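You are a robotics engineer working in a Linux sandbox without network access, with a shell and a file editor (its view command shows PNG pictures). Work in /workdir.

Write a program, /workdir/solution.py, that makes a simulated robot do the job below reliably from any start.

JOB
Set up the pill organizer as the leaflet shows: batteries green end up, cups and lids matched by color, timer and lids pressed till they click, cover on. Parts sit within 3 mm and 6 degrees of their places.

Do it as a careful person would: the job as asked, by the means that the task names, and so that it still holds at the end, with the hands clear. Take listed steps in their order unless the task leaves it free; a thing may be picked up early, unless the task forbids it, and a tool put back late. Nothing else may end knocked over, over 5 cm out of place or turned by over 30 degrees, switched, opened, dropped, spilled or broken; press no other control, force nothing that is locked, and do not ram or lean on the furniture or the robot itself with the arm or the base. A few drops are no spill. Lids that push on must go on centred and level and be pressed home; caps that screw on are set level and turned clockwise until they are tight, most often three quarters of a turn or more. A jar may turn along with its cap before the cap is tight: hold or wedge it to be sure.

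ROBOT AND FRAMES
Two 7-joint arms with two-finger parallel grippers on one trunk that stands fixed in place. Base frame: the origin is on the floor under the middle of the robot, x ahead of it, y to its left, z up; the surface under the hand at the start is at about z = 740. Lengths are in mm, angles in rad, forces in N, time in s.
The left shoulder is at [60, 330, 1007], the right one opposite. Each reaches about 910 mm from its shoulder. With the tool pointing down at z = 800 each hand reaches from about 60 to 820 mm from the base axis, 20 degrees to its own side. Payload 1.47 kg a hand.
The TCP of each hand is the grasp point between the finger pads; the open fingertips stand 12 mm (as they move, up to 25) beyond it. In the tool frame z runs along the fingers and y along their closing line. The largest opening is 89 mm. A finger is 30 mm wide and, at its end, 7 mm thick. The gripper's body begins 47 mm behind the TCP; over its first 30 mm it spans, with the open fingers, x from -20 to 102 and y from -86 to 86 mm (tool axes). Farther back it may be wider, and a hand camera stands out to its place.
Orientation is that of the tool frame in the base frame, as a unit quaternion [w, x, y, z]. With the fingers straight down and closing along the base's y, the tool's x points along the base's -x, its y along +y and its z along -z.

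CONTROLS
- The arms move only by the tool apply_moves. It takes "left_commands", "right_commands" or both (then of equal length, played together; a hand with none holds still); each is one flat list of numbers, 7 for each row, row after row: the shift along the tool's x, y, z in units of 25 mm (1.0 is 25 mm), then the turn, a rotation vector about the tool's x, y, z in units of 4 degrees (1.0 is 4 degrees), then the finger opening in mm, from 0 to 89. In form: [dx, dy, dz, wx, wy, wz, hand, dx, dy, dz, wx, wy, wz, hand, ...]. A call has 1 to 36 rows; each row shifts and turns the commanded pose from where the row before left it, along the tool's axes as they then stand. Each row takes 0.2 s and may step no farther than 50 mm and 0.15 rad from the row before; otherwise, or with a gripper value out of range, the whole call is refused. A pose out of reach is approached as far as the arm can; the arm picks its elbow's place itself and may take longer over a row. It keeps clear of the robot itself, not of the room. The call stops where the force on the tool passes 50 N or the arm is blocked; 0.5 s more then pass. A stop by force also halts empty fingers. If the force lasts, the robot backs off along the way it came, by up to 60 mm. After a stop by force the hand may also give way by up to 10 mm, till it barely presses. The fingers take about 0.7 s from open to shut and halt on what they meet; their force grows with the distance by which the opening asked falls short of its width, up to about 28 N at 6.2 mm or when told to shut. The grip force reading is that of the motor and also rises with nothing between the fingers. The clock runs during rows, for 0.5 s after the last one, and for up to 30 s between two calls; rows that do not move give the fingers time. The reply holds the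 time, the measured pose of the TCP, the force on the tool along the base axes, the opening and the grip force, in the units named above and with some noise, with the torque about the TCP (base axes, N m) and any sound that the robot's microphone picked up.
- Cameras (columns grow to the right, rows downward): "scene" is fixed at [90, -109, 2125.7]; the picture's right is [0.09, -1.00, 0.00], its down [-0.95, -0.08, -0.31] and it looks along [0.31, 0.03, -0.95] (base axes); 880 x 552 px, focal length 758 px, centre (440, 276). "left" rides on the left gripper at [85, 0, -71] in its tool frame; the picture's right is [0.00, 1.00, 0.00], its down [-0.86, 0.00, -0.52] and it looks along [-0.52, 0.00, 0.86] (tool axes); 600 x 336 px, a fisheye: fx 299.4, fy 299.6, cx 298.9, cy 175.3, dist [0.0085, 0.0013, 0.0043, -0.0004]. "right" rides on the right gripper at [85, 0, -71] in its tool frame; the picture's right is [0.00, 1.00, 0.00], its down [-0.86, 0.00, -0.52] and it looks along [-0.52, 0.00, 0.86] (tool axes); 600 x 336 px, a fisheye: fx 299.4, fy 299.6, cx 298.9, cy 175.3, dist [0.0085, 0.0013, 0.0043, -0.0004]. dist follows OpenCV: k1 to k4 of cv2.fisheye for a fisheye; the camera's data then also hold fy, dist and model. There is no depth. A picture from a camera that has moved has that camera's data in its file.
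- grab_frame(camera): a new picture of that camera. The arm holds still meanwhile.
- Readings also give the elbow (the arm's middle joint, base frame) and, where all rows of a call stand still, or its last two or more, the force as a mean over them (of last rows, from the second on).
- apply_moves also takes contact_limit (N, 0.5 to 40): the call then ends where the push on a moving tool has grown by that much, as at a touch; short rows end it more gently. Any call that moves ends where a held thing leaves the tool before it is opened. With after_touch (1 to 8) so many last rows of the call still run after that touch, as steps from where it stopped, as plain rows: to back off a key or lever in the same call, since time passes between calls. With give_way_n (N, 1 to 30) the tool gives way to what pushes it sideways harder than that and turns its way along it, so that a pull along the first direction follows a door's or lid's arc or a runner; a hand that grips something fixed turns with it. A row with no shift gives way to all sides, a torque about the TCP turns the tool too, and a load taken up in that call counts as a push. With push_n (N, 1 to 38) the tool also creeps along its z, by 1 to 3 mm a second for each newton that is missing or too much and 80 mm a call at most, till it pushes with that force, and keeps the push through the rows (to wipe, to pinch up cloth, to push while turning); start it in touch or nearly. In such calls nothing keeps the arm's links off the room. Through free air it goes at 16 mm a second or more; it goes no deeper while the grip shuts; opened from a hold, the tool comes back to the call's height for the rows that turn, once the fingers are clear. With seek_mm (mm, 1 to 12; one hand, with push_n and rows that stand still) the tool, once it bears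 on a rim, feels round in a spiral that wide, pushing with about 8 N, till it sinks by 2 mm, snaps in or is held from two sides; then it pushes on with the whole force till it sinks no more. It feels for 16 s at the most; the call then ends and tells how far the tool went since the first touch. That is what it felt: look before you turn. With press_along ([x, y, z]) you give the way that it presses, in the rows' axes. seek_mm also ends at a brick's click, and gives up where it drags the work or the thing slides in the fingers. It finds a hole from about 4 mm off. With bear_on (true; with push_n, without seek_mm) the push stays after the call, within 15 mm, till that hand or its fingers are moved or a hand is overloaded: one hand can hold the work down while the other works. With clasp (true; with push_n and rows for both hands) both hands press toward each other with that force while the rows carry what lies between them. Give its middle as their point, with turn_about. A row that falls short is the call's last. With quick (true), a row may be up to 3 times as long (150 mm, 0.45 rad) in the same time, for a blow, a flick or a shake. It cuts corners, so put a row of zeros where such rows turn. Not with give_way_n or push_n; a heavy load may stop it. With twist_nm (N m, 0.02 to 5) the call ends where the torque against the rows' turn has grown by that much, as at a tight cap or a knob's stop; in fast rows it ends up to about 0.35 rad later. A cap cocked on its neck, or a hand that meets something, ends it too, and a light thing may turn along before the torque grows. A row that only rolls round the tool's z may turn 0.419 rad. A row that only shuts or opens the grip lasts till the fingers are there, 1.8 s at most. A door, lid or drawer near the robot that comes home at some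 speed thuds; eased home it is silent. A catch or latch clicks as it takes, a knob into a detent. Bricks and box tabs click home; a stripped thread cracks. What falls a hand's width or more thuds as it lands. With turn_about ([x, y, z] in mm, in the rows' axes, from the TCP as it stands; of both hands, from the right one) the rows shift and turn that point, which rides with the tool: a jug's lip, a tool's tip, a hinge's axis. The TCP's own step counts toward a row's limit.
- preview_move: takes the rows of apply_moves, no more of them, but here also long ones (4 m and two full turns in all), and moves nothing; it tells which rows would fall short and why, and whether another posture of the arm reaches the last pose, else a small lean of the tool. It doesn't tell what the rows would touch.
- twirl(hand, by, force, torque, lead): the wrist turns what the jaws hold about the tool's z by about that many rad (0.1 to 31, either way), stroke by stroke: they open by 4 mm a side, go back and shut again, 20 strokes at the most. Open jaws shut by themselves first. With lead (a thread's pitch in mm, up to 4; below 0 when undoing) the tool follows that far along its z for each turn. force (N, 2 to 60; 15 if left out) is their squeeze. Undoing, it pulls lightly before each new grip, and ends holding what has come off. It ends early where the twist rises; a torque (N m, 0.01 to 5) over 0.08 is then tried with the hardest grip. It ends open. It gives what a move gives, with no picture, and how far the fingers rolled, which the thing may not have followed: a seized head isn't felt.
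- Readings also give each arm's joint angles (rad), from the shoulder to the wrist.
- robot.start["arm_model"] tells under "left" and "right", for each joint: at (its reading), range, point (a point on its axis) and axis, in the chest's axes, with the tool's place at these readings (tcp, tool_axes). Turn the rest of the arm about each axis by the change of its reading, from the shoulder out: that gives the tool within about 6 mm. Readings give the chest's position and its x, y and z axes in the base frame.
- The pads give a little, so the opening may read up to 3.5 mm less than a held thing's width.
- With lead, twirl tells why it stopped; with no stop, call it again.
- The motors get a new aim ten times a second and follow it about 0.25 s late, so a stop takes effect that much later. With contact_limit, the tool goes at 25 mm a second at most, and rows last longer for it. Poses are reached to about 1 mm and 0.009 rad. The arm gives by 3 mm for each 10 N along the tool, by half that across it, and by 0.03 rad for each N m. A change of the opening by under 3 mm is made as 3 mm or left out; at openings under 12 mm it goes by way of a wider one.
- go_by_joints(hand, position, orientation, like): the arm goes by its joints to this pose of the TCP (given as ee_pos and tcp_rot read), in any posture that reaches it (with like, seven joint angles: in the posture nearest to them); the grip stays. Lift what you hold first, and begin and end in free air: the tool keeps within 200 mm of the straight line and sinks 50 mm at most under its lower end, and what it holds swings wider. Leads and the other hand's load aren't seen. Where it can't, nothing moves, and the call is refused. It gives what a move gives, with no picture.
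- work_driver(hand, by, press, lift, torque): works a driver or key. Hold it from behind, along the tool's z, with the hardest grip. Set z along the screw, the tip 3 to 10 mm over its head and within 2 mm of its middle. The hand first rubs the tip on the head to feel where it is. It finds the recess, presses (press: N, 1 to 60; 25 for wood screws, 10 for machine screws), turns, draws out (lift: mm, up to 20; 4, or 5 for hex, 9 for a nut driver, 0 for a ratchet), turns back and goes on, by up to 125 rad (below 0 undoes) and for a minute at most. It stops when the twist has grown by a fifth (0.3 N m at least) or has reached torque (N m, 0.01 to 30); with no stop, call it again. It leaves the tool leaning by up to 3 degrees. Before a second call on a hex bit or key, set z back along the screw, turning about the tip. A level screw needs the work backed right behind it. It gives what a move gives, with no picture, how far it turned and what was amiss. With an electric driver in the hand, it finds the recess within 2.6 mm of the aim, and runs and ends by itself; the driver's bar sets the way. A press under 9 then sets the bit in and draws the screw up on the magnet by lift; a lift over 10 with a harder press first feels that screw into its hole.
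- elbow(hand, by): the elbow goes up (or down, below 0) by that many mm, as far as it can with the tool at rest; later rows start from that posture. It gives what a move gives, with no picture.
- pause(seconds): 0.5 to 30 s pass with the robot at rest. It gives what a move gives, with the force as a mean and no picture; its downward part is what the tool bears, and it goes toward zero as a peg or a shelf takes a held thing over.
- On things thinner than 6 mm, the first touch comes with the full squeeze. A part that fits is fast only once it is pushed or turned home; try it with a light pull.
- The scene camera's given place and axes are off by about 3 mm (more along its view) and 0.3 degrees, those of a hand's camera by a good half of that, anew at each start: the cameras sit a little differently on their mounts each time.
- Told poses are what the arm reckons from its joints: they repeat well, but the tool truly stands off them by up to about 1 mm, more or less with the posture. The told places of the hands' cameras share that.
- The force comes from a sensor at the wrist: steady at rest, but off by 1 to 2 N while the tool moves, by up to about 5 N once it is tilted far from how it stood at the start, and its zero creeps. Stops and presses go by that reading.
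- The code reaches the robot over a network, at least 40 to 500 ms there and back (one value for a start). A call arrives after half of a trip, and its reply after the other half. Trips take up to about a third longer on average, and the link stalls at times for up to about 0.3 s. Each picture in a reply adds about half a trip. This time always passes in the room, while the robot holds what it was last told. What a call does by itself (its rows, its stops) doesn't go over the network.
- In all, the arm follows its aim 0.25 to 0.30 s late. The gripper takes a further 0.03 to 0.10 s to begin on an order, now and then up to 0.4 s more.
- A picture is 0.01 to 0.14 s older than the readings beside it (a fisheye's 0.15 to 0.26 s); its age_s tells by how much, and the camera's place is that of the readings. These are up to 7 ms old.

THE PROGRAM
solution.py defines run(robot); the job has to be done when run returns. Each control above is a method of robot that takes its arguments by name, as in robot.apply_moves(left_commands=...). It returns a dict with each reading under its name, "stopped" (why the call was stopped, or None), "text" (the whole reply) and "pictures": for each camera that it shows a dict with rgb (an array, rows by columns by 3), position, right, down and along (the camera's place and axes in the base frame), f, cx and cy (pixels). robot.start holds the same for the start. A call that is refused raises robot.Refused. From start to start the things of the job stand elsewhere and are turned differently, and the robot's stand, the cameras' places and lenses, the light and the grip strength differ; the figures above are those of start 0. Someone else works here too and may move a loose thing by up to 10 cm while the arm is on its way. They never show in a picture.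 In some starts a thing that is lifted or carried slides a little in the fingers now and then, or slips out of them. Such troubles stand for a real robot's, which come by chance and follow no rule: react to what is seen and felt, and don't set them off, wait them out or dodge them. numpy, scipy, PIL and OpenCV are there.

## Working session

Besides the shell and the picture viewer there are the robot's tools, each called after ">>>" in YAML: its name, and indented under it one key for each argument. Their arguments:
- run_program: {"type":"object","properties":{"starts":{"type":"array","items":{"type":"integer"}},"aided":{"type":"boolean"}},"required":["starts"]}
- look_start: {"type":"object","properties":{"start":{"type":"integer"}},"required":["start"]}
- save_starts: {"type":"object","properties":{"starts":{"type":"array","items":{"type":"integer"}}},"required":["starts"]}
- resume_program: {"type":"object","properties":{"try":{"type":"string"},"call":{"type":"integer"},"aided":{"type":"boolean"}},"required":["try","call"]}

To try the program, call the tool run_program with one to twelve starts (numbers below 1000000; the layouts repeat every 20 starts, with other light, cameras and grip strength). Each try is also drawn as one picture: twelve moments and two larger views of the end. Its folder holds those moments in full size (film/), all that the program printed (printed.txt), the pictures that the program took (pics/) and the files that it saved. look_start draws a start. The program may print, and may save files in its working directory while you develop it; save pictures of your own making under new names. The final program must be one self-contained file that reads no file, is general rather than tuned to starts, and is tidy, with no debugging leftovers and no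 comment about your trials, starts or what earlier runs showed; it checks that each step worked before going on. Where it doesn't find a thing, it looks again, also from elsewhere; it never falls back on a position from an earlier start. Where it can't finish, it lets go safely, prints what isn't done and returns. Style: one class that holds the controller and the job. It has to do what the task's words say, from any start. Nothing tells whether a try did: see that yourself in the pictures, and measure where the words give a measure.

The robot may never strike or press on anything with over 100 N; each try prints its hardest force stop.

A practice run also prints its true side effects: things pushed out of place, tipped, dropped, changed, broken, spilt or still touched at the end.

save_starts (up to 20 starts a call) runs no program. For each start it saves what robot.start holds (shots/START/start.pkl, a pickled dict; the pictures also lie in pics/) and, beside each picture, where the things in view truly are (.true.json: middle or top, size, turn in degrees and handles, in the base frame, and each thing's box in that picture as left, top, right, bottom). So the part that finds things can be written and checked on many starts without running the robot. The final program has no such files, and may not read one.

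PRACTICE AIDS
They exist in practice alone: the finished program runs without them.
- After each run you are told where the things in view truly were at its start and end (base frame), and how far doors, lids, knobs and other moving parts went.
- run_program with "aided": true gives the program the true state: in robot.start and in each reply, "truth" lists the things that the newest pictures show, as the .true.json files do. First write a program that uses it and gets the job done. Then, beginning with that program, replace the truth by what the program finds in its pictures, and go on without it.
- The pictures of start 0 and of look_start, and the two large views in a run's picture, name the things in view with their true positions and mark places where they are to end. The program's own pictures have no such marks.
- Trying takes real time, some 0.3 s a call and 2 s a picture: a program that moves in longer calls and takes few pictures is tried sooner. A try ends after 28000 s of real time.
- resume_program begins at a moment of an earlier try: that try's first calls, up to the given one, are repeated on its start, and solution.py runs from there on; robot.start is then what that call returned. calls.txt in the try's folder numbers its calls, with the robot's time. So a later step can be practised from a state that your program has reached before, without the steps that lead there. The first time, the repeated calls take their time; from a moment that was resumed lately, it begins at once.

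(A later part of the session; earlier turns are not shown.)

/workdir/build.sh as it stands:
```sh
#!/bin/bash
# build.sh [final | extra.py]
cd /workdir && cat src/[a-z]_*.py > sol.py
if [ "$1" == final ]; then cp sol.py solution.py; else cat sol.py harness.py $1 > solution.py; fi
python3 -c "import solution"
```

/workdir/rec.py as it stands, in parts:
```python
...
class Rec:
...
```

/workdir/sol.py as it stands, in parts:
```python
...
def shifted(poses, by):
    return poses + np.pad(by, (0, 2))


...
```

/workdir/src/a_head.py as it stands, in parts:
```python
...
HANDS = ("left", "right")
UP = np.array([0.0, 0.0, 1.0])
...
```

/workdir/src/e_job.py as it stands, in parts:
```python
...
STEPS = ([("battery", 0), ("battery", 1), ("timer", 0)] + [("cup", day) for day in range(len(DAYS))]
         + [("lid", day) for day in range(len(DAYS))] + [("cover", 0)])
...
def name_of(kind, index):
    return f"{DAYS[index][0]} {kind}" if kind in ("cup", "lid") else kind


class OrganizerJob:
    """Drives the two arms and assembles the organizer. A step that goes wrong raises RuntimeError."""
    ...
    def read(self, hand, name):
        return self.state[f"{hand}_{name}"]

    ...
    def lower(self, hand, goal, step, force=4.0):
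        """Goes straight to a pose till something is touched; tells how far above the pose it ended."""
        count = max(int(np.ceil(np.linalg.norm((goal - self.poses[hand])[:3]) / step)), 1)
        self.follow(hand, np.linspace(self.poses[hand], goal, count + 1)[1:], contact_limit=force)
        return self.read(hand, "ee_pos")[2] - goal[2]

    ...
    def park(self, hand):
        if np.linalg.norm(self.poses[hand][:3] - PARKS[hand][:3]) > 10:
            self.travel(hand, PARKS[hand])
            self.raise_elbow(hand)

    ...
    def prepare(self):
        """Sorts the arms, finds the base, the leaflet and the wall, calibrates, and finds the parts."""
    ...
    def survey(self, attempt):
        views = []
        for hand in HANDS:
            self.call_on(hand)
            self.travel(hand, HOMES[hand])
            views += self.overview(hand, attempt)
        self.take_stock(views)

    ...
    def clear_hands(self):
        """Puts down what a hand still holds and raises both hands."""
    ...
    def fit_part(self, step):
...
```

```bash
cd /workdir && cat src/e_job.py
```

```text
# ---------------------------------------------------------------------------------- the job

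STEPS = ([("battery", 0), ("battery", 1), ("timer", 0)] + [("cup", day) for day in range(len(DAYS))]
         + [("lid", day) for day in range(len(DAYS))] + [("cover", 0)])
# How far above its seat a part first meets the rim that it has to pass.
ENTRY = {"battery": 30.0, "timer": 29.0, "cup": 7.0, "lid": 6.0, "cover": 58.0}
OVERVIEWS = {"left": ((400, 230, 1000, 0, 0.1), (500, 30, 1000, 0, 0.5), (540, 300, 1000, 0, 0.5),
                      (630, 170, 1000, 0, 0.7)),
             "right": ((400, -330, 1000, 0, 0.1), (500, -200, 1000, 0, 0.5), (540, -430, 1000, 0, 0.5),
                       (630, -310, 1000, 0, 0.7))}
HOMES = {"left": np.array([420.0, 230, 1000, 0, 0]), "right": np.array([420.0, -330, 1000, 0, 0])}
PARKS = {"left": np.array([360.0, 500, 980, 0.4, 0]), "right": np.array([340.0, -420, 980, 0, 0])}
ATTEMPTS = 6
SHUT, NARROW = 0.0, 3.0


def name_of(kind, index):
    return f"{DAYS[index][0]} {kind}" if kind in ("cup", "lid") else kind


class OrganizerJob:
    """Drives the two arms and assembles the organizer. A step that goes wrong raises RuntimeError."""

    def __init__(self, robot):
        self.robot, self.state = robot, robot.start
        self.aims, self.openings, self.mounts, self.corrections, self.shoulders = {}, {}, {}, {}, {}
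        self.poses = dict(HOMES)
        for hand in HANDS:
            chest = np.array(self.state["chest axes"], float)
            self.shoulders[hand] = self.state["chest position"] + self.state["arm_model"][hand]["point"][0] @ chest
            self.openings[hand] = min(self.read(hand, "gripper_width"), 89.0)
            self.corrections[hand] = np.zeros(6)
            self.sync(hand)
            (place, axes), picture = self.aims[hand], self.state["pictures"][hand]
            self.mounts[hand] = SimpleNamespace(p=(picture["position"] - place) @ axes, R=axes.T @ camera_axes(picture))
        self.held, self.clicked = dict.fromkeys(HANDS), False
        self.base, self.seated, self.loose = None, [], []
        self.barriers, self.clutter = [], np.zeros((0, 4))

    # ------------------------------------------------------------------ controller

    def read(self, hand, name):
        return self.state[f"{hand}_{name}"]

    def bearing(self, hand, places):
        offset = places[..., :2] - self.shoulders[hand][:2]
        return np.arctan2(offset[..., 1], offset[..., 0])

    def sync(self, hand):
        """Takes the measured pose as the one that the next rows start from."""
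        w, x, y, z = self.read(hand, "tcp_rot")
        place, axes = np.array(self.read(hand, "ee_pos"), float), Rotation.from_quat([x, y, z, w]).as_matrix()
        yaw = np.unwrap([self.poses[hand][3], np.arctan2(axes[0, 1], -axes[1, 1])])[1]
        self.aims[hand] = place, axes
        self.poses[hand] = np.array([*place, yaw, np.arctan2(axes[2, 0], -axes[2, 2])])

    def send(self, hand, steps, **options):
        """Plays rows (shift in mm, turn in rad) and tells whether they were stopped."""
        rows = [[*step[:3] / 25, *step[3:] / np.radians(4), self.openings[hand]] for step in np.array(steps, float)]
        self.state = self.robot.apply_moves(**{f"{hand}_commands": np.ravel(rows).tolist()}, **options)
        self.clicked |= any("heard" in line and ("snap" in line or "click" in line)
                            for line in self.state["text"].splitlines())
        if self.state["stopped"] or "push_n" in options:
            self.sync(hand)
        return bool(self.state["stopped"])

    def follow(self, hand, poses, **options):
        """Moves through poses and tells whether something stopped the hand."""
        for chunk in np.array_split(poses, -(-len(poses) // 36)):
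            steps = []
            for pose in chunk:
                (place, axes), next_axes = self.aims[hand], axes_of(pose)
                steps.append([*(pose[:3] - place) @ axes, *Rotation.from_matrix(axes.T @ next_axes).as_rotvec()])
                self.aims[hand], self.poses[hand] = (pose[:3], next_axes), pose
            if self.send(hand, steps, **options):
                return True
        return False

    def move(self, hand, *goals, step=30.0):
        """Moves through free air and lets the hand come to rest at the last of these poses."""
        for _ in range(2):
            batches = [[]]
            for start, end in zip([self.poses[hand], *goals], goals):
                leg = list(between(start, end, step))
                batches += [batches.pop() + leg] if len(batches[-1]) + len(leg) <= 34 or not batches[-1] else [leg]
            batches[-1] += [goals[-1]] * 2
            if any(self.follow(hand, batch) for batch in batches):
                raise RuntimeError(f"the {hand} hand was stopped: {self.state['stopped']}")
            self.sync(hand)
            if np.linalg.norm((self.poses[hand] - goals[-1]) * [1, 1, 1, 80, 80]) < 4:
                return
            goals = goals[-1:]
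        raise RuntimeError(f"the {hand} hand fell short of its aim")

    def lower(self, hand, goal, step, force=4.0):
        """Goes straight to a pose till something is touched; tells how far above the pose it ended."""
        count = max(int(np.ceil(np.linalg.norm((goal - self.poses[hand])[:3]) / step)), 1)
        self.follow(hand, np.linspace(self.poses[hand], goal, count + 1)[1:], contact_limit=force)
        return self.read(hand, "ee_pos")[2] - goal[2]

    def feel_for_hole(self, hand):
        self.send(hand, np.zeros((2, 6)), push_n=9, seek_mm=4, press_along=(-UP @ self.aims[hand][1]).tolist())

    def set_fingers(self, hand, opening):
        self.openings[hand] = min(opening, 89.0)
        self.send(hand, np.zeros((1, 6)))

    def look(self, hand):
        picture = self.robot.grab_frame(camera=hand)["pictures"][hand]
        return make_view(picture, self.mounts[hand], self.corrections[hand], self.read(hand, "gripper_width"))

    def straighten_arm(self, hand):
        """From its home pose, puts the arm in the posture with its elbow up."""
        home = HOMES[hand]
        x, y, z, w = Rotation.from_matrix(axes_of(home)).as_quat().tolist()
        turn = float(np.sign(self.robot.start["arm_model"][hand]["axis"][0][2]) * self.bearing(hand, home))
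        self.state = self.robot.go_by_joints(hand=hand, position=home[:3].tolist(), orientation=[w, x, y, z],
                                             like=[turn, -0.2, 0.0, 2.1, 0.0, 1.2, turn])
        self.poses[hand] = home
        self.sync(hand)

    def raise_elbow(self, hand):
        """Swings the elbow back to the top, from where the shoulder does not wind up."""
        _, pitch, roll = self.read(hand, "joint angles")[:3]
        if abs(np.sin(pitch) * np.sin(roll)) > 0.15:
            self.state = self.robot.elbow(hand=hand, by=200)
            self.sync(hand)

    # ------------------------------------------------------------------ planning

    def strain(self, hand, poses):
        """How awkward poses are for an arm: infinite where they are out of its reach."""
        fingers = axes_of(poses)[..., 2]
        wrist = poses[..., :3] - 247 * fingers - self.shoulders[hand]
        along = (wrist * fingers).sum(-1)
        stretch = np.hypot(along, np.linalg.norm(wrist - along[..., None] * fingers, axis=-1) - 76)
        twist = np.abs(poses[..., 3] - self.bearing(hand, poses))
        cost = (np.maximum(stretch - 600, 0) / 15) ** 2 + (twist / 1.7) ** 4 + 0.2 * twist
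        return np.where((stretch > 640) | (twist > 2.55), np.inf, cost)

    def columns(self, *without):
        """The things on the table, but for some loose parts and seated steps."""
        base = make_base(self.base.p, self.base.R, [step for step in self.seated if step not in without])
        loose = [part for part in self.loose if not any(part is other for other in without)]
        return np.vstack([self.clutter] + [columns_of(body) for body in [base, *loose]])

    def outer_points(self, hand):
        points = hand_points(max(self.openings[hand], self.read(hand, "gripper_width")))
        return points if self.held[hand] is None else np.vstack([points, load_points(self.held[hand])])

    def travel(self, hand, goal, lowest=CRUISE):
        """Goes up, across and down to a pose, by the lowest and straightest way that is clear."""
        start, points, columns = self.poses[hand], self.outer_points(hand), self.columns()
        best = (np.inf, None)
        for detour, lift, pull in sorted((lift / 60 + pull / 80, lift, pull) for pull in (0, 70, 140)
                                         for lift in (0, 10, 20, 30, 45, 60, 80, 120)):
            if detour >= best[0]:
                break
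            level = max(min(start[2], CRUISE), min(goal[2], CRUISE), lowest) + lift
            corners = [shifted(pose, UP * max(level - pose[2], 0)) for pose in (start, goal)]
            if pull:
                corners.insert(1, shifted((corners[0] + corners[1]) / 2, [-pull, 0, 0]))
            path = np.vstack([between(a, b, 8) for a, b in zip(corners, corners[1:])])
            cost = detour + crowding(clearance(path, points, columns, self.barriers).min(), 12)
            if cost < best[0] and np.isfinite(self.strain(hand, path[len(path) // 5:])).all():
                best = (cost, corners)
        if best[1] is None:
            raise RuntimeError(f"the {hand} hand has no clear way")
        self.move(hand, *best[1], goal)

    def stance(self, hand, held, middle, tilt, opening, columns):
        """The cost and the pose of the best way for a hand to hold a part at a place with this tilt."""
        poses = holding_at(held, middle, self.bearing(hand, middle) + YAWS, tilt)
        cost = np.maximum(self.strain(hand, poses), self.strain(hand, shifted(poses, UP * (CRUISE - poses[0, 2]))))
        within = np.isfinite(cost)
        if within.any():
            cost[within] += crowding(clearance(poses[within], hand_points(opening), columns, self.barriers))
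        return cost.min(), poses[cost.argmin()]

    def seat_of(self, step, base):
        return base.p + base.R @ seat_offset(*step) + UP * (15 if step == ("battery", 1) else 0)

    def seat_stance(self, hand, held, step, tilt):
        beneath = [("battery", 0), ("battery", 1)] if step[0] == "timer" else [("cup", step[1])] * (step[0] == "lid")
        return self.stance(hand, held, self.seat_of(step, self.base), tilt, 2 * KINDS[held.kind].grip + 7,
                           self.columns(*beneath))

    def plan_grasp(self, part, step):
        """The hand and the pose to take a part with, such that it can also set it in its place."""
        best, columns = (np.inf, None, None), self.columns(part)
        for tilt, hand in itertools.product(sorted(TILTS, key=abs), HANDS):
            held, cost = grip_on(part, tilt), (tilt / 0.35) ** 2 + 0.3 * ((hand == "left") != (part.p[1] > self.base.p[1]))
            if cost < best[0]:
                at_pick, pose = self.stance(hand, held, part.p, tilt, 2 * KINDS[part.kind].grip + 16, columns)
                cost += at_pick
            if cost < best[0]:
                cost += self.seat_stance(hand, held, step, tilt)[0]
            if cost < best[0]:
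                best = (cost, hand, pose)
        if best[1] is None:
            raise RuntimeError("no hand can get at it")
        return best[1:]

    # ------------------------------------------------------------------ looking round

    def park(self, hand):
        if np.linalg.norm(self.poses[hand][:3] - PARKS[hand][:3]) > 10:
            self.travel(hand, PARKS[hand])
            self.raise_elbow(hand)

    def call_on(self, hand):
        """Sends the other hand out of the way, and straightens this arm if its elbow has wandered."""
        self.park(HANDS[hand == "left"])
        if abs(self.read(hand, "joint angles")[2]) > 0.9:
            self.travel(hand, HOMES[hand])
            self.straighten_arm(hand)
        self.raise_elbow(hand)

    def overview(self, hand, attempt):
        """Pictures of a hand's side of the table; each attempt takes them from other places."""
        aside = 45 * min(attempt, 1) * np.array([np.cos(2.4 * attempt) - 0.5, np.sin(2.4 * attempt), 0])
        self.openings[hand] = NARROW
        views = []
        for pose in OVERVIEWS[hand]:
            self.move(hand, shifted(np.array(pose, float), aside * [1, 0.6, 0]))
            views.append(self.look(hand))
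        self.move(hand, PARKS[hand])
        self.raise_elbow(hand)
        return views

    def calibrate(self, hand):
        """Finds how the camera truly sits on the hand from pictures of the base at three yaws."""
        bearing = self.bearing(hand, self.base.p)
        distance = min(np.linalg.norm((self.base.p - self.shoulders[hand])[:2]) - 20, 640)
        place = self.shoulders[hand][:2] + distance * np.array([np.cos(bearing), np.sin(bearing)])
        views = []
        for yaw, tilt, z in ((-1.6, 0, CRUISE), (0, 0.5, CRUISE + 60), (1.6, 0, CRUISE)):
            self.travel(hand, np.array([*place, z, bearing + yaw, tilt]))
            views.append(self.look(hand))
        base = fit(views, self.base, (5, 5, 0, 0, 0, 0.05, 2, 2, 2, 0.008, 0.008, 0.008), reaches=(10, 6, 3, 2.5))
        self.park(hand)
        if base.score > 0.6:
            self.corrections[hand] = base.correction
        return views

    def prepare(self):
        """Sorts the arms, finds the base, the leaflet and the wall, calibrates, and finds the parts."""
        for hand in HANDS:
            self.openings[hand] = NARROW
            self.move(hand, np.array([*HOMES[hand][:3], *self.poses[hand][3:]]))
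            self.straighten_arm(hand)
        for attempt in range(ATTEMPTS):
            views = {hand: self.overview(hand, attempt) for hand in HANDS[::-1]}
            both = views["left"] + views["right"]
            self.base = find_base(both, self.seated)
            if self.base.score > 0.4:
                break
        else:
            raise RuntimeError("the base is not to be seen")
        self.barriers = [find_leaflet(both, self.base), find_wall(both, self.base)]
        self.clutter = np.array([[*self.base.p[:2], 900.0, TABLE + KINDS["cover"].height]])
        for hand in HANDS[::-1]:
            views[hand] += self.calibrate(hand)
        self.take_stock([remounted(view, self.corrections[hand]) for hand in HANDS for view in views[hand]])

    def survey(self, attempt):
        views = []
        for hand in HANDS:
            self.call_on(hand)
            self.travel(hand, HOMES[hand])
            views += self.overview(hand, attempt)
        self.take_stock(views)

    def take_stock(self, views):
        """Notes where the base, the parts that are still needed and other things stand."""
        base = find_base(views, self.seated)
        if base.score < 0.45:
            raise RuntimeError("the base is not to be seen")
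        parts = find_parts(views, self.barriers, base)
        self.base, self.loose = base, []
        for kind in KINDS:
            alike = [part for part in parts if part.kind == kind]
            missing = [index for name, index in STEPS if name == kind and (name, index) not in self.seated]
            self.loose += match_days(views, alike, missing) if kind in ("cup", "lid") else alike[:len(missing)]
        self.clutter = find_clutter(views, [base, *self.loose])

    # ------------------------------------------------------------------ picking and placing

    def pick(self, hand, part, pose):
        """Takes a part off the table, looking again from just above it and from round it."""
        kind, held = KINDS[part.kind], grip_on(part, pose[4])
        freedom = (5, 5, 0, 0, 0, 0.2 * (part.kind == "timer"))
        self.openings[hand] = 2 * kind.grip + 16
        self.travel(hand, shifted(pose, UP * HOVER))
        views = [self.look(hand)]
        seen = fit(views, part, freedom, [self.base], (12, 6, 3))
        if seen.score < 0.45 or apart(seen, part) > 7:
            raise RuntimeError("it is not where it was")
        part.p = seen.p
        pose = holding_at(held, seen.p, *pose[3:])
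        self.move(hand, shifted(pose, UP * (HOVER - 10)))
        if self.lower(hand, pose, 4.5) > 2.5:
            raise RuntimeError("the fingers met something on their way down")
        views.append(self.look(hand))
        seen = fit(views[1:], seen, freedom, [self.base], (12, 6, 3))
        if seen.score < 0.4 or apart(seen, part) > 4:
            raise RuntimeError("it is not between the fingers")
        seen, tool = fit(views, seen, (2, 2, 0.5, *freedom[3:]), [self.base], (4, 2.5, 2.5)), views[1].tool
        self.set_fingers(hand, SHUT)
        self.loose = [other for other in self.loose if other is not part]
        self.held[hand] = changed(seen, p=(seen.p - tool.p) @ tool.R * [1, 0, 1], R=tool.R.T @ seen.R, source=part.p)
        self.check_grip(hand)
        self.move(hand, shifted(pose, UP * 15), step=6)
        self.gauge(hand, self.look(hand))

    def check_grip(self, hand):
        if abs(self.read(hand, "gripper_width") + 1 - 2 * KINDS[self.held[hand].kind].grip) > 4:
            raise RuntimeError("it is not in the grip")

    def gauge(self, hand, view, others=()):
        """Measures how the part lies in the fingers."""
        self.check_grip(hand)
        held, tool = self.held[hand], view.tool
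        part = changed(held, p=tool.p + tool.R @ held.p, R=tool.R @ held.R)
        frame = axes_of(self.poses[hand] * [1, 1, 1, 1, 0])
        part = fit([view], part, (1, 1, 0, 0, 0, 0.1 * (part.kind == "timer")), others, (6, 3, 2.5), frame)
        self.held[hand] = changed(part, p=(part.p - tool.p) @ tool.R, R=tool.R.T @ part.R)

    def sight(self, hand, step):
        """Holds the part beside its seat, measures both, and gives the pose that seats it."""
        held, tilt = self.held[hand], self.poses[hand][4]
        cost, pose = self.seat_stance(hand, held, step, tilt)
        if not np.isfinite(cost):
            raise RuntimeError("the hand cannot get at its place")
        back = axes_of(pose * [1, 1, 1, 1, 0])[:, 0] * (0 if held.kind == "cover" else -35)
        heights = shifted(pose, back) + np.arange(ENTRY[held.kind] + 12, 150, 4)[:, None] * [0, 0, 1, 0, 0]
        gaps = clearance(heights, self.outer_points(hand), self.columns(), self.barriers)
        lowest = TABLE + 32 + pose[2] - (self.seat_of(step, self.base)[2] - KINDS[held.kind].height / 2)
        self.travel(hand, heights[np.argmax(gaps >= min(gaps.max(), 12))], lowest)
        view = self.look(hand)
        self.gauge(hand, view, [self.base])
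        held = self.held[hand]
        load = changed(held, p=view.tool.p + view.tool.R @ held.p, R=view.tool.R @ held.R)
        base = fit([view], self.base, (3, 3, 1.5, 0, 0, 0.03), [load], (8, 4, 2.5, 2.5))
        if base.score < 0.5:
            raise RuntimeError("the base is not where it was")
        self.base = changed(base, p=np.array([*base.p[:2], self.base.p[2]]))
        return holding_at(held, self.seat_of(step, base), pose[3], tilt)

    def place(self, hand, step):
        """Sets the held part in its seat, presses it home if it clicks, and lets go."""
        kind = step[0]
        for _ in range(3):
            goal = self.sight(hand, step)
            self.travel(hand, shifted(goal, UP * (ENTRY[kind] + 4 - 15 * (step == ("battery", 1)))), TABLE)
            if self.seat(hand, step, goal):
                break
            self.check_grip(hand)
        else:
            raise RuntimeError("it does not go into its place")
        self.seated.append(step)
        self.base = make_base(self.base.p, self.base.R, self.seated)
        self.let_go(hand)
        self.inspect(hand, step)

    def seat(self, hand, step, goal):
        """Lowers the held part into its seat and tells whether it got there."""
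        clicks, self.clicked = step[0] in ("lid", "timer"), False
        below, near = 0 if step == ("battery", 1) else 2.5, 3.5 if clicks else 2.0
        gap = self.lower(hand, shifted(goal, -UP * below), 2.0) - below
        if gap > near:
            self.feel_for_hole(hand)
            gap = self.poses[hand][2] - goal[2]
        if not clicks or gap > near:
            return gap < near
        for force in (20, 30):
            self.lower(hand, shifted(self.poses[hand], -UP * (force * 0.7 + 5)), 1.5, force)
            if self.clicked:
                break
        return self.clicked

    def let_go(self, hand):
        self.set_fingers(hand, self.read(hand, "gripper_width") + 8)
        self.held[hand] = None
        self.move(hand, shifted(self.poses[hand], UP * HOVER))

    def inspect(self, hand, step):
        """Checks in a picture that the part just set down is in its place."""
        view = self.look(hand)
        base = fit([view], self.base, (2, 2, 1.5, 0, 0, 0.02), reaches=(5, 2.5))
        part = make_part(*step, base.p + base.R @ seat_offset(*step), base.R)
        part.pieces = part.pieces[:1] if step[0] == "timer" else part.pieces
        seen = fit([view], part, (2, 2, 0), [make_base(base.p, base.R, self.seated[:-1])], (6, 3))
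        return seen

    def clear_hands(self):
        """Puts down what a hand still holds and raises both hands."""
        for hand in HANDS:
            self.sync(hand)
            held = self.held[hand]
            if held is not None and self.read(hand, "gripper_width") > KINDS[held.kind].grip:
                _, pose = self.stance(hand, held, held.source, self.poses[hand][4], 2 * KINDS[held.kind].grip + 8, self.columns())
                self.travel(hand, shifted(pose, UP * 15), pose[2] + 32)
                self.lower(hand, shifted(pose, -UP * 8), 2.0)
                self.let_go(hand)
            self.held[hand] = None
            if self.poses[hand][2] < CRUISE - 5:
                self.move(hand, shifted(self.poses[hand], UP * (CRUISE - self.poses[hand][2])))

    def fit_part(self, step):
        kind, index = step
        parts = [part for part in self.loose if part.kind == kind and part.day in (None, index)]
        if not parts:
            raise RuntimeError("it is not to be seen")
        hand, pose = self.plan_grasp(parts[0], step)
        self.call_on(hand)
        self.pick(hand, parts[0], pose)
        self.place(hand, step)

    def run(self):
        try:
            self.prepare()
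            for step in STEPS:
                for attempt in range(ATTEMPTS):
                    try:
                        if attempt:
                            self.clear_hands()
                            self.survey(attempt - 1)
                        self.fit_part(step)
                        break
                    except RuntimeError as trouble:
                        print(f"{name_of(*step)}: {trouble}")
                else:
                    break
            self.clear_hands()
            for hand in HANDS:
                self.park(hand)
        except (RuntimeError, self.robot.Refused) as trouble:
            print(f"Stopped: {trouble}")
        undone = [name_of(*step) for step in STEPS if step not in self.seated]
        print(f"Not done: {', '.join(undone)}" if undone else "The organizer is set up.")


def run(robot):
    OrganizerJob(robot).run()
```

View /workdir/start0/pics/000_scene.png

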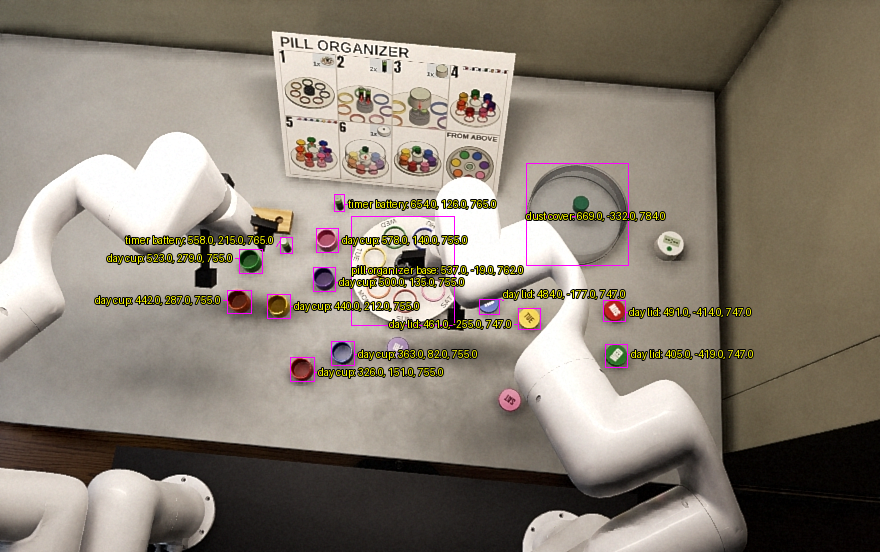

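```bash
cd /workdir && cat summ.py rec.py dv.py && ls runs runs/010_start16 && nproc && free -g && grep -n "left the tool" -B12 -A6 runs/010_start16/log.txt | cut -c1-220 | head -60
```

```text
import re,sys,numpy as np
num=lambda s:np.array(re.findall(r'-?\d+\.?\d*',s),float)
for run in sys.argv[1:]:
    txt=open(f'runs/{run}/log.txt').read(); print('==',run)
    for blk in re.split(r'(?=^.*> fit_part)',txt,flags=re.M)[1:]:
        t,c,name=re.match(r'\s*(\S+) #(\d+).*fit_part \(\((.*?)\)\)',blk).groups(); out=['#'+c,name.replace(', ','')[:3]+name[-1]]
        m=re.search(r'< plan_grasp \((\w)\w+, \[(.*?)\]',blk)
        if m: out+=[m[1],'t%.0f'%np.degrees(num(m[2])[4])]
        pk=blk.split('> place')[0]
        out+=['pk '+'/'.join(re.findall(r'fit (?!base)\S.*? s(\d\.\d+)/',pk.split('> gauge')[0])).replace('0.','.')]
        zs=re.findall(r'fit (?!base).*? d \[(.*?)\]',pk.split('> gauge')[0])
        if len(zs)>2: out+=['dz%.1f'%num(zs[2])[2]]
        for m in re.finditer(r'held \w+\[(.*?)\] l(\S+) s(\S+)/(\d+)',blk): out+=['h'+','.join('%.1f'%v for v in num(m[1]))+' '+m[3][1:]+'/'+m[4]]
        for m in re.finditer(r'fit base.*? s(\S+)/\d+ d \[(.*?)\]\n.*< sight \[(.*?)\]',blk): out+=['B'+','.join('%.1f'%v for v in num(m[2]))+' y%.0f'%np.degrees(num(m[3])[3])]
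        for m in re.finditer(r'> seat .*?\[(.*?)\](.*?)< seat (\w+)',blk,re.S):
            g=num(m[1])
            for l in re.finditer(r"\. apply \w \d+ \{'(\w+)': ([\d.]+).*?\} \[(.*?)\].*?F \[(.*?)\] j \[.*?\](.*)",m[2]):
                out+=[('seek' if l[1]=='push_n' else 'L'+l[2].split('.')[0])+'('+','.join('%.1f'%v for v in num(l[3])-g[:3])+')'+('*' if 'heard' in l[5] else '')]
            if m[3]!='True': out+=['NOT']
        m=re.search(r'fit base.*? d \[(.*?)\]\n.*fit .* s(\S+)/(\d+) d \[(.*?)\]\n.*< inspect',blk)
        if m: out+=['I'+','.join('%.1f'%v for v in num(m[1])[:2]),m[2][1:]+'/'+m[3],'%.1f'%np.hypot(*num(m[4])[:2])]
        m=re.search(r"!  fit_part \w+\((.*)\)",blk)
        if m: out+=['!!'+m[1][:70]]
        print(' '.join(out))
from dv import *
import re
def records(run):
    out=[]
    with open(f'runs/{run}/record.pkl','rb') as f:
        while True:
            try: out.append(pickle.load(f))
            except EOFError: return out
class Rec:
    def __init__(s,run,corr=None):
        s.r=records(run); s.start=s.r[0][2]; s.mount={h:mount_of(s.start,h) for h in HANDS}
        s.log=open(f'runs/{run}/log.txt').read(); s.corr=corr or {h:np.zeros(6) for h in HANDS}
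        if corr is None:
            for h,a,b in re.findall(r'calibrate \((\w+)\).*?correction \[(.*?)\] \[(.*?)\]',s.log,re.S):
                s.corr[h]=np.r_[np.array(a.split(),float),np.radians(np.array(b.split(),float))]
        s.pics=[i for i,x in enumerate(s.r) if x[0]=='grab_frame']
    def view(s,i):
        h=s.r[i][1]['camera']; st=[x[2] for x in s.r[:i] if x[0]!='grab_frame'][-1]; pic=s.r[i][2]['pictures'][h]
        v=make_view(pic,s.mount[h],s.corr[h],st[h+'_gripper_width']); v.rgb=pic['rgb']; v.hand=h; v.call=i; return v
import pickle, numpy as np, cv2, json, glob, time
from sol import *
import sol
np.set_printoptions(suppress=True,linewidth=200,precision=2)
def qm(q): return Rotation.from_quat([q[1],q[2],q[3],q[0]]).as_matrix()
def mount_of(start,h):
    R=qm(start[h+'_tcp_rot']); pic=start['pictures'][h]
    return SimpleNamespace(p=(np.array(pic['position'])-start[h+'_ee_pos'])@R,R=R.T@camera_axes(pic))
def loadv(f,s,h,w,corr=np.zeros(6)):
    d=pickle.load(open(f,'rb')); v=make_view(d,mount_of(pickle.load(open(f'shots/{s}/start.pkl','rb')),h),corr,w); v.rgb=d['rgb']; return v
def draw(v,bodies,others=(),sc=2,crop=None,gamma=0.7):
    im=(255*(v.rgb[:,:,::-1]/255.)**gamma).astype(np.uint8)
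    im[~v.usable]=im[~v.usable]//2+np.array([60,0,0],np.uint8)
    im=cv2.resize(im,None,fx=sc,fy=sc,interpolation=cv2.INTER_CUBIC)
    for b in bodies:
        e=outline(v,b,[o for o in others if o is not b])
        if not len(e.points): continue
        px=project(v,b.p+e.points@b.R.T); off,st=find_edges(v,px,e,3.3)
        for u,o,s in zip(px,off,st):
            cv2.circle(im,(int(round((u[0]+.5)*sc-.5)),int(round((u[1]+.5)*sc-.5))),1 if sc>1.5 else 0,(0,255,0) if abs(o)<1.3 and s>0.045 else (255,0,255),-1)
    if crop is not None:
        c,h=crop; u=project(v,np.array(c,float))*sc; im=cv2.getRectSubPix(im,(int(2*h*sc),int(2*h*sc)),(float(u[0]),float(u[1])))
    return im
def montage(ims,cols,out='v/a.png'):
    h=max(i.shape[0] for i in ims); w=max(i.shape[1] for i in ims)
    ims=[cv2.copyMakeBorder(i,0,h-i.shape[0],0,w-i.shape[1],0) for i in ims]
    while len(ims)%cols: ims.append(ims[0]*0)
    cv2.imwrite(out,np.vstack([np.hstack(ims[i:i+cols]) for i in range(0,len(ims),cols)]))
runs:
002_start11
003_start0
004_start0
007_start0
007_start10
007_start11
007_start14
007_start15
007_start16
007_start17
007_start2
007_start4
007_start5
007_start7
007_start8
008_start0
008_start16
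008_start5
009_start0
010_start0
010_start16
010_start5

runs/010_start16:
calls.txt
film
film.png
log.txt
pics
printed.txt
record.pkl
solution.py
2
               total        used        free      shared  buff/cache   available
Mem:               3           0           3           0           0           3
Swap:              0           0           0
80- 116.2 #44    < lower 0.03
81- 116.2 #45    pic 16 right
82- 116.2 #45    fit battery[442.86  95.69 765.2 ] l0.0 s0.81/75 d [ 0.26 -0.13  0.  ]
83- 116.2 #45    fit battery[442.66  95.61 764.9 ] l0.0 s0.92/147 d [-0.19 -0.08 -0.3 ]
84- 117.7 #46    . apply r 1  [443.0, 96.1, 803.8] w 14.1 F [-0.3, 0.4, -0.2] j [ 0.2  0.7  0.8  1.8 -0.6  0.9  0.4] 
85- 119.3 #47    . apply r 5  [443.3, 96.6, 818.6] w 14.1 F [-0.5, 0.1, -0.5] j [ 0.2  0.7  0.8  1.8 -0.6  1.   0.4] 
86- 119.3 #48    pic 17 right
87- 119.3 #48    > gauge (right, view)
88- 119.3 #48     fit battery[443.06  96.19 780.07] l0.2 s0.74/42 d [ 0.22 -0.25  0.  ]
89- 119.3 #48    held battery[-0.02  0.34 38.4 ] l0.1 s0.74/42
90- 119.3 #48   > place (right, (battery, 0))
91- 119.3 #48    > sight (right, (battery, 0))
92: 122.8 #49     . apply r 17  [612.3, -184.8, 859.7] w 0.0 F [-0.1, 0.3, 0.0] j [-0.4  0.6  0.7  1.7 -0.4  1.   0.3] ['stopped in row 15 (right hand): the held thing left the tool; the comm']
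93: 122.8 #49    !  sight RuntimeError('the right hand was stopped: stopped in row 15 (right hand): the held thing left the tool; the commanded pose is now the measured one')
94: 122.8 #49   !  place RuntimeError('the right hand was stopped: stopped in row 15 (right hand): the held thing left the tool; the commanded pose is now the measured one')
95: 122.8 #49  !  fit_part RuntimeError('the right hand was stopped: stopped in row 15 (right hand): the held thing left the tool; the commanded pose is now the measured one')
96- 122.8 #49  > clear_hands ()
97- 124.4 #50   . apply r 5  [612.3, -184.9, 890.3] w 0.0 F [-0.1, 0.1, -0.4] j [-0.4  0.5  0.8  1.7 -0.4  1.1  0.3] 
98- 124.4 #50  > survey (0)
99- 128.4 #51   . apply r 17  [339.2, -419.0, 980.5] w 0.0 F [-0.5, 0.5, -0.2] j [-0.8 -0.7  0.4  2.6  0.2  1.2 -0.5] 
100- 129.5 #52   . elbow r 0  [339.2, -419.0, 980.3] w 0.0 F [0.0, 0.3, -0.1] j [-0.6 -0.7  0.2  2.6  0.2  1.2 -0.5] ['right hand out of reach, approached as far as the arm can: row 1']
101- 130.4 #53   . elbow l 0  [356.9, 499.4, 980.9] w 1.9 F [0.3, -0.2, -0.1] j [-0.1 -0.5 -0.4  2.4 -0.2  1.2  0. ] ['left hand out of reach, approached as far as the arm can: row 1']
```

```bash
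cd /workdir && python3 summ.py 010_start5 010_start0 | cut -c1-230
```

```text
== 010_start5
#39 bat0 l t20 pk .77/.68/.77 dz-0.3 h-10.7,0.2,37.1 .75/24 h-10.7,0.2,37.1 .66/24 B0.1,0.2,0.3 y-44 L4(0.3,-0.1,-0.3) I0.1,0.1 .74/30 0.8
#55 bat1 l t15 pk .71/.70/.77 dz-0.3 h-7.0,0.1,38.0 .66/27 h-6.8,0.1,38.1 .62/21 B-0.4,-0.1,0.2 y-82 L4(0.4,-0.2,0.6) I0.2,0.4 .55/32 0.5
#71 tim0 r t5 pk .73/.91/.84 dz-0.4 h-1.4,0.8,25.7 .86/84 h-1.3,1.1,25.7 .81/55 B0.3,-0.5,0.1 y18 L4(0.5,-0.5,6.3) seek(0.3,-0.1,-0.4)* L20(0.9,-0.6,-1.5) I-0.8,0.4 .75/24 0.6
#89 cup0 l t5 pk .86/.90/.93 dz-0.0 h-0.2,0.4,25.1 .81/34 h-0.3,0.5,25.1 .72/32 B-1.0,1.1,0.1 y-46 L4(0.1,0.0,5.5) seek(-2.1,8.2,0.4) I-3.8,4.7 .73/29 0.7
#108 cup1 l t5 pk .90/.87/.94 dz0.1 h-0.7,0.1,24.9 .82/37 h-0.6,-0.0,24.9 .73/37 B-4.0,4.3,-0.0 y-41 L4(0.9,-0.3,0.3) I0.2,0.3 .78/29 0.8
#124 cup2 r t0 pk .90/.87/.93 dz0.2 h0.3,0.6,24.0 .83/38 h0.4,0.5,24.0 .82/37 B-0.1,-0.3,0.3 y34 L4(0.6,0.1,4.9) seek(-7.9,6.3,-0.3) I-6.5,4.0 .78/37 2.5
#142 cup3 r t0 pk .87/.78/.87 dz-0.1 h0.7,0.5,25.4 .83/39 h0.5,0.6,25.4 .76/38 B-6.5,5.4,0.5 y-11 L4(0.3,-0.5,-0.1) I0.1,0.3 .68/29 0.3
#158 cup4 r t0 pk .88/.85/.93 dz-0.2 h0.2,0.6,25.1 .81/34 h0.2,0.7,25.1 .80/32 B0.2,0.1,0.2 y-6 L4(0.4,-0.1,5.5) seek(0.6,-0.2,-0.4) I0.1,0.4 .79/30 0.5
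#174 cup5 r t0 pk .00 !!'it is not where it was'
#198 cup5 r t0 pk .85/.76/.86 dz0.0 h0.9,0.7,24.9 .83/38 h1.0,0.8,24.9 .64/37 B0.4,-0.3,-0.2 y53 L4(0.6,0.5,0.6) I-0.4,0.1 .75/28 0.5
#213 cup6 r t10 pk .90/.73/.93 dz0.8 h-2.7,0.6,24.6 .81/35 h-2.7,0.7,24.6 .81/35 B-0.4,-0.1,-0.2 y66 L4(0.8,-0.1,1.1) I-0.1,-0.0 .73/29 1.0
#228 lid0 r t0 pk .75/.54/.76 dz-0.7 h0.5,0.8,23.8 .78/33 h0.3,0.7,23.8 .79/31 B-0.1,-1.0,-0.6 y23 L4(0.5,0.7,1.0) L20(0.7,0.1,0.1)* I-0.4,0.6 .81/35 0.9
#244 lid1 r t0 pk .87/.81/.92 dz-0.8 h-0.0,0.7,23.9 .80/33 h-0.0,0.6,23.9 .75/28 B-0.5,0.8,-0.3 y87 L4(0.3,0.2,0.5) L20(0.2,1.0,-0.8)* I-0.3,-0.0 .79/31 1.0
#261 lid2 r t0 pk .82/.83/.89 dz-0.6 h-0.1,0.5,23.7 .80/32 h-0.1,0.5,23.7 .72/32 B-0.1,0.2,-0.1 y44 L4(0.6,0.2,0.6) L20(0.6,0.1,-0.8)* I-0.1,0.4 .80/32 0.7
#278 lid3 r t0 pk .70/.43/.60 dz-0.0 h-0.0,0.6,23.6 .60/32 h-0.3,0.8,23.6 .71/30 B0.5,0.0,0.0 y-11 L4(0.0,-0.3,0.6) L20(0.9,-0.4,-0.6)* I0.1,0.6 .78/32 0.5
#295 lid4 r t0 pk .80/.64/.76 dz-0.5 h0.8,0.7,24.3 .79/31 h0.6,0.8,24.3 .76/29 B-0.2,0.1,0.1 y-56 L4(-0.1,-0.2,0.3) L20(0.5,-0.4,-0.7)* I0.5,0.2 .77/36 0.5
#311 lid5 r t0 pk .87/.48/.75 dz-0.3 h-0.1,0.3,23.9 .53/32 h-0.0,0.5,23.9 .78/32 B0.9,-0.1,-0.7 y62 L4(1.0,0.2,0.7) L20(1.3,-0.5,-0.6)* I-0.1,0.5 .80/37 0.4
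#327 lid6 r t0 pk .86/.86/.93 dz-0.4 h0.4,0.7,23.6 .79/31 h0.3,0.7,23.6 .79/31 B-0.2,0.0,-0.8 y66 L4(0.6,-0.8,1.6) L20(1.3,-0.2,0.5)* I-0.3,0.2 .79/35 0.2
#343 cov0 r t0 pk .72/.61/.70 dz-0.6 h0.1,0.9,55.7 .62/24 h0.2,0.9,55.7 .68/23 B-0.7,0.2,-0.6 y19 L4(0.6,-0.2,0.1) I0.2,0.1 .58/51 1.0
== 010_start0
#38 bat0 l t0 pk .84/.78/.94 dz-0.8 h0.2,0.5,38.7 .79/40 h0.2,0.5,38.7 .68/39 B0.8,-0.3,0.0 y-37 L4(-0.4,-0.3,-1.2) I-0.2,0.2 .80/36 0.4
#54 bat1 l t10 pk .76/.62/.75 dz-0.7 h-6.1,0.8,37.8 .61/30 h-6.1,1.1,37.8 .78/32 B-0.5,0.0,0.1 y-85 L4(-0.4,-0.0,0.1) I0.2,0.2 .56/40 0.4
#70 tim0 r t0 pk .72/.89/.82 dz-0.1 h-0.4,-0.1,25.1 .83/81 h0.0,-0.3,25.1 .84/55 B0.1,0.5,-0.1 y33 L4(0.6,0.7,6.7) seek(-1.7,1.4,0.9) L20(-1.8,0.4,-4.6)* I-3.2,-0.8 .76/25 0.7
#88 cup0 l t0 pk .89/.90/.94 dz-0.5 h0.8,0.5,25.9 .82/37 h0.7,0.5,25.9 .82/37 B-2.6,-1.6,-0.5 y-41 L4(-0.0,-0.4,0.2) I-0.2,0.2 .76/29 0.3
#104 cup1 l t0 pk .90/.90/.89 dz-0.3 h0.6,0.4,25.2 .83/39 h0.7,0.4,25.2 .83/38 B-0.1,-0.2,-0.6 y-25 L4(0.0,0.2,0.6) I-0.1,0.3 .72/28 0.8
#120 cup2 r t0 pk .90/.73/.95 dz1.2 h0.2,-0.2,24.7 .81/35 h0.4,-0.3,24.7 .76/34 B-0.4,1.3,0.6 y38 L4(0.2,0.3,-0.1) I0.2,-0.1 .78/29 0.2
#136 cup3 l t0 pk .89/.77/.92 dz-0.4 h0.7,0.5,25.5 .82/36 h0.7,0.5,25.5 .58/35 B0.3,-0.7,0.2 y-11 L4(0.8,0.0,-0.5) I0.4,0.3 .74/27 0.5
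#152 cup4 l t0 pk .88/.87/.93 dz-0.3 h0.2,0.5,24.7 .78/37 h0.1,0.4,24.7 .78/37 B-0.2,0.1,0.2 y-45 L4(0.3,-0.8,-0.4) I0.5,0.1 .70/25 0.2
#167 cup5 l t5 pk .79/.00 !!'it is not between the fingers'
#193 cup5 l t5 pk .71/.68/.77 dz-0.7 h-1.9,0.4,25.6 .65/38 h-1.9,0.4,25.6 .67/37 B1.6,-0.2,0.3 y-40 L4(0.0,-0.6,-0.7) I0.3,0.1 .64/25 0.2
#208 cup6 l t5 pk .90/.87/.66 dz-0.1 h-0.8,0.3,24.6 .81/34 h-0.7,0.5,24.6 .80/32 B-0.4,-0.2,-0.0 y-93 L4(-0.3,-1.0,0.0) I-0.1,-0.1 .68/26 0.3
#224 lid0 r t0 pk .86/.62/.86 dz-0.8 h-0.5,-0.1,24.5 .79/31 h-0.7,-0.2,24.5 .79/31 B-0.1,1.2,-0.3 y27 L4(0.1,0.6,0.6) L20(-0.1,1.1,-0.7)* I-0.1,-0.2 .80/33 1.1
#241 lid1 r t0 pk .88/.81/.93 dz-0.9 h-0.2,-0.2,24.1 .80/32 h-0.3,-0.3,24.1 .68/30 B-0.2,-0.4,0.1 y100 L4(0.3,0.0,0.3) L20(0.1,0.7,-0.9)* I0.2,0.0 .80/32 0.9
#258 lid2 r t0 pk .84/.81/.92 dz-0.7 h-0.6,-0.2,23.4 .79/31 h-0.6,-0.4,23.4 .76/30 B0.2,-0.2,-0.2 y48 L4(0.8,0.0,0.8) L20(0.6,1.2,0.0)* I0.2,0.0 .80/33 0.8
#275 lid3 r t0 pk .74/.53/.65 dz-0.6 h-0.7,-0.1,23.1 .68/33 h-0.9,-0.1,23.1 .72/31 B0.2,-0.0,0.0 y3 L4(0.9,0.7,0.6) L20(0.8,0.8,-0.5)* I-0.1,-0.0 .74/31 0.9
#291 lid4 l t0 pk .86/.62/.81 dz-0.4 h0.9,0.4,24.2 .80/32 h0.7,0.5,24.2 .74/30 B0.5,-0.1,-0.3 y-55 L4(0.5,-0.8,1.1) L20(0.4,-1.3,-0.6)* I0.0,0.3 .81/35 1.0
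#308 lid5 l t0 pk .87/.63/.86 dz-0.9 h-0.6,0.4,24.0 .76/33 h-0.7,0.7,24.0 .72/32 B-0.1,0.1,-0.1 y-100 L4(-0.3,-0.2,0.6) L20(-0.6,-1.0,-0.4)* I0.3,-0.2 .64/31 0.4
#325 lid6 r t0 pk .88/.86/.93 dz-0.3 h-0.3,-0.2,24.4 .80/33 h-0.4,-0.2,24.4 .80/33 B-0.0,0.4,-0.8 y30 L4(0.6,0.2,1.3) L20(0.6,0.2,0.3)* I-0.3,-0.2 .80/33 0.4
#342 cov0 r t0 pk .64/.58/.66 dz-0.7 h0.2,-0.1,55.6 .65/23 h0.3,-0.1,55.6 .60/22 B-0.4,-0.6,-1.1 y33 L4(-0.0,0.0,1.3) I0.1,0.3 .53/49 0.9
```

```bash
cd /workdir && cat > t6.py <<'EOF'
from rec import *
import sys
for run in ['010_start5','010_start0']:
    R=Rec(run); r=R.r
    for i,(n,k,o) in enumerate(r):
        if n=='apply_moves' and 'push_n' in k:
            h='left' if 'left_commands' in k else 'right'
            print(run,i)
            for j in range(i-2,i+1):
                o=r[j][2]
                print('  ',j,o[h+'_ee_pos'],o[h+'_ft_force'],o[h+'_ft_torque'],[l for l in o['text'].split('\n') if l and not l.startswith(('left','right','chest','time'))])
EOF
python3 t6.py | cut -c1-330; python3 - <<'EOF'
import sys; sys.path.insert(0,'/workdir')
import os; os.chdir('/workdir')
from rec import *
r=Rec('010_start5').r
print(r[100][2]['text'])
EOF
```

```text
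010_start5 85
   83 [586.0, -157.8, 852.5] [-0.2, -0.2, -0.1] [0.03, -0.03, 0.0] []
   84 [586.8, -158.3, 825.6] [1.4, -1.3, 0.7] [-0.08, -0.12, -0.01] ["stopped in row 16 (right hand): the force on the tool changed by as much as was asked; the commanded pose now lies on the row's line, as far along as the tool got"]
   85 [586.6, -157.9, 818.9] [0.8, -0.7, 0.4] [-0.05, -0.03, 0.06] ['the right tool went since the first touch: [0.0, 0.6, -5.8]', 'heard: snap', 'stopped in row 2 (right hand): it sank and bears again, or is held from two sides; the commanded pose is now the measured one']
010_start5 104
   102 [520.1, -148.0, 805.2] [-0.1, 0.1, 0.0] [0.0, 0.0, 0.0] []
   103 [520.0, -148.4, 799.6] [-0.1, 0.1, -0.2] [-0.01, -0.03, -0.01] ["stopped in row 6 (left hand): the force on the tool changed by as much as was asked; the commanded pose now lies on the row's line, as far along as the tool got"]
   104 [517.8, -140.2, 794.5] [-8.4, -4.8, 10.1] [-0.04, 0.19, 0.04] ['the left tool went since the first touch: [-2.7, 8.7, 0.1]']
010_start5 138
   136 [607.2, -91.8, 804.1] [-0.5, 0.2, 0.3] [-0.02, -0.09, 0.0] []
   137 [607.7, -92.1, 798.2] [-0.5, 0.0, 0.2] [-0.05, -0.07, 0.0] ["stopped in row 6 (right hand): the force on the tool changed by as much as was asked; the commanded pose now lies on the row's line, as far along as the tool got"]
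   138 [599.2, -85.9, 793.0] [0.1, -6.9, 10.6] [-0.12, -0.08, 0.04] ['the right tool went since the first touch: [-8.9, 6.2, -0.1]']
010_start5 171
   169 [630.2, -183.5, 805.6] [-0.3, 0.1, 0.0] [-0.01, -0.07, 0.0] []
   170 [631.5, -183.8, 799.7] [-0.7, -0.5, 0.5] [-0.03, -0.07, 0.01] ["stopped in row 6 (right hand): the force on the tool changed by as much as was asked; the commanded pose now lies on the row's line, as far along as the tool got"]
   171 [631.7, -184.0, 793.9] [-0.5, -0.3, 1.0] [-0.01, -0.14, 0.0] ['the right tool went since the first touch: [-0.2, 0.2, -5.3]', 'stopped in row 2 (right hand): it sank and bears again, or is held from two sides; the commanded pose is now the measured one']
010_start0 84
   82 [537.5, -19.4, 851.2] [-0.1, -0.4, 0.1] [0.06, -0.02, 0.01] []
   83 [537.7, -18.7, 825.2] [0.1, -0.1, 0.5] [0.08, -0.02, 0.0] ["stopped in row 16 (right hand): the force on the tool changed by as much as was asked; the commanded pose now lies on the row's line, as far along as the tool got"]
   84 [535.4, -18.0, 819.4] [-0.3, 0.3, 0.6] [0.12, -0.12, -0.02] ['the right tool went since the first touch: [-2.4, 0.7, -5.5]', 'stopped in row 2 (right hand): it sank and bears again, or is held from two sides; the commanded pose is now the measured one']
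time_s: 253.2
left_ee_pos: [497.2, -123.4, 811.7]
left_tcp_rot: [0.02, 0.919, -0.391, 0.042]
left_ft_force: [-0.2, 0.2, -0.2]
left_mean force: [-0.28, 0.23, -0.12]
left_ft_torque: [-0.02, -0.02, 0.0]
left_gripper_width: 37.1
left_grip_force: 28.0
left_joint angles: [0.363, 0.73, 0.552, 1.599, -0.475, 0.852, 0.279]
left_elbow: [264.0, 222.7, 1195.9]
right_ee_pos: [339.6, -419.9, 979.8]
right_tcp_rot: [0.001, 1.0, 0.002, 0.002]
right_ft_force: [-0.7, 0.3, 0.2]
right_mean force: [-0.52, 0.18, 0.09]
right_ft_torque: [-0.04, -0.11, 0.0]
right_gripper_width: 56.3
right_grip_force: 0.0
right_joint angles: [-0.283, -0.634, -0.023, 2.564, -0.016, 1.208, -0.298]
right_elbow: [-66.0, -295.0, 1274.1]
left joints allow a turn about the tool's z of: [3.665, -3.491]
chest position: [0.0, -0.2, 1006.9]
chest axes: [[1.0, 0.0, 0.0], [0.0, 1.0, 0.0], [0.0, 0.0, 1.0]]
```

```bash
cd /workdir && python3 - <<'EOF'
s=open('src/e_job.py').read()
old=s[s.index("        gap = self.lower(hand, shifted(goal, -UP * below), 2.0) - below"):s.index("        if not clicks or gap > near:")]
new='''        gap = self.lower(hand, shifted(goal, -UP * below), 2.0) - below
        if gap > near:
            gap = self.lower(hand, shifted(goal, -UP * (below + 2)), 1.0, 11.0) - below - 2
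'''
s=s.replace(old,new)
open('src/e_job.py','w').write(s)
EOF
cat > x_stats.py <<'EOF'
def DEV(robot):
    job = OrganizerJob(robot); job.prepare(); undone = []
    for step in STEPS:
        for attempt in range(2):
            try:
                if attempt:
                    job.clear_hands(); job.survey(attempt - 1)
                job.fit_part(step); break
            except RuntimeError as trouble:
                print(name_of(*step), str(trouble)[:80])
        else:
            undone.append(step); job.clear_hands()
    job.clear_hands()
    for hand in HANDS: job.park(hand)
    print('undone', undone)
EOF
./build.sh x_stats.py
```

```text
(no output)
```

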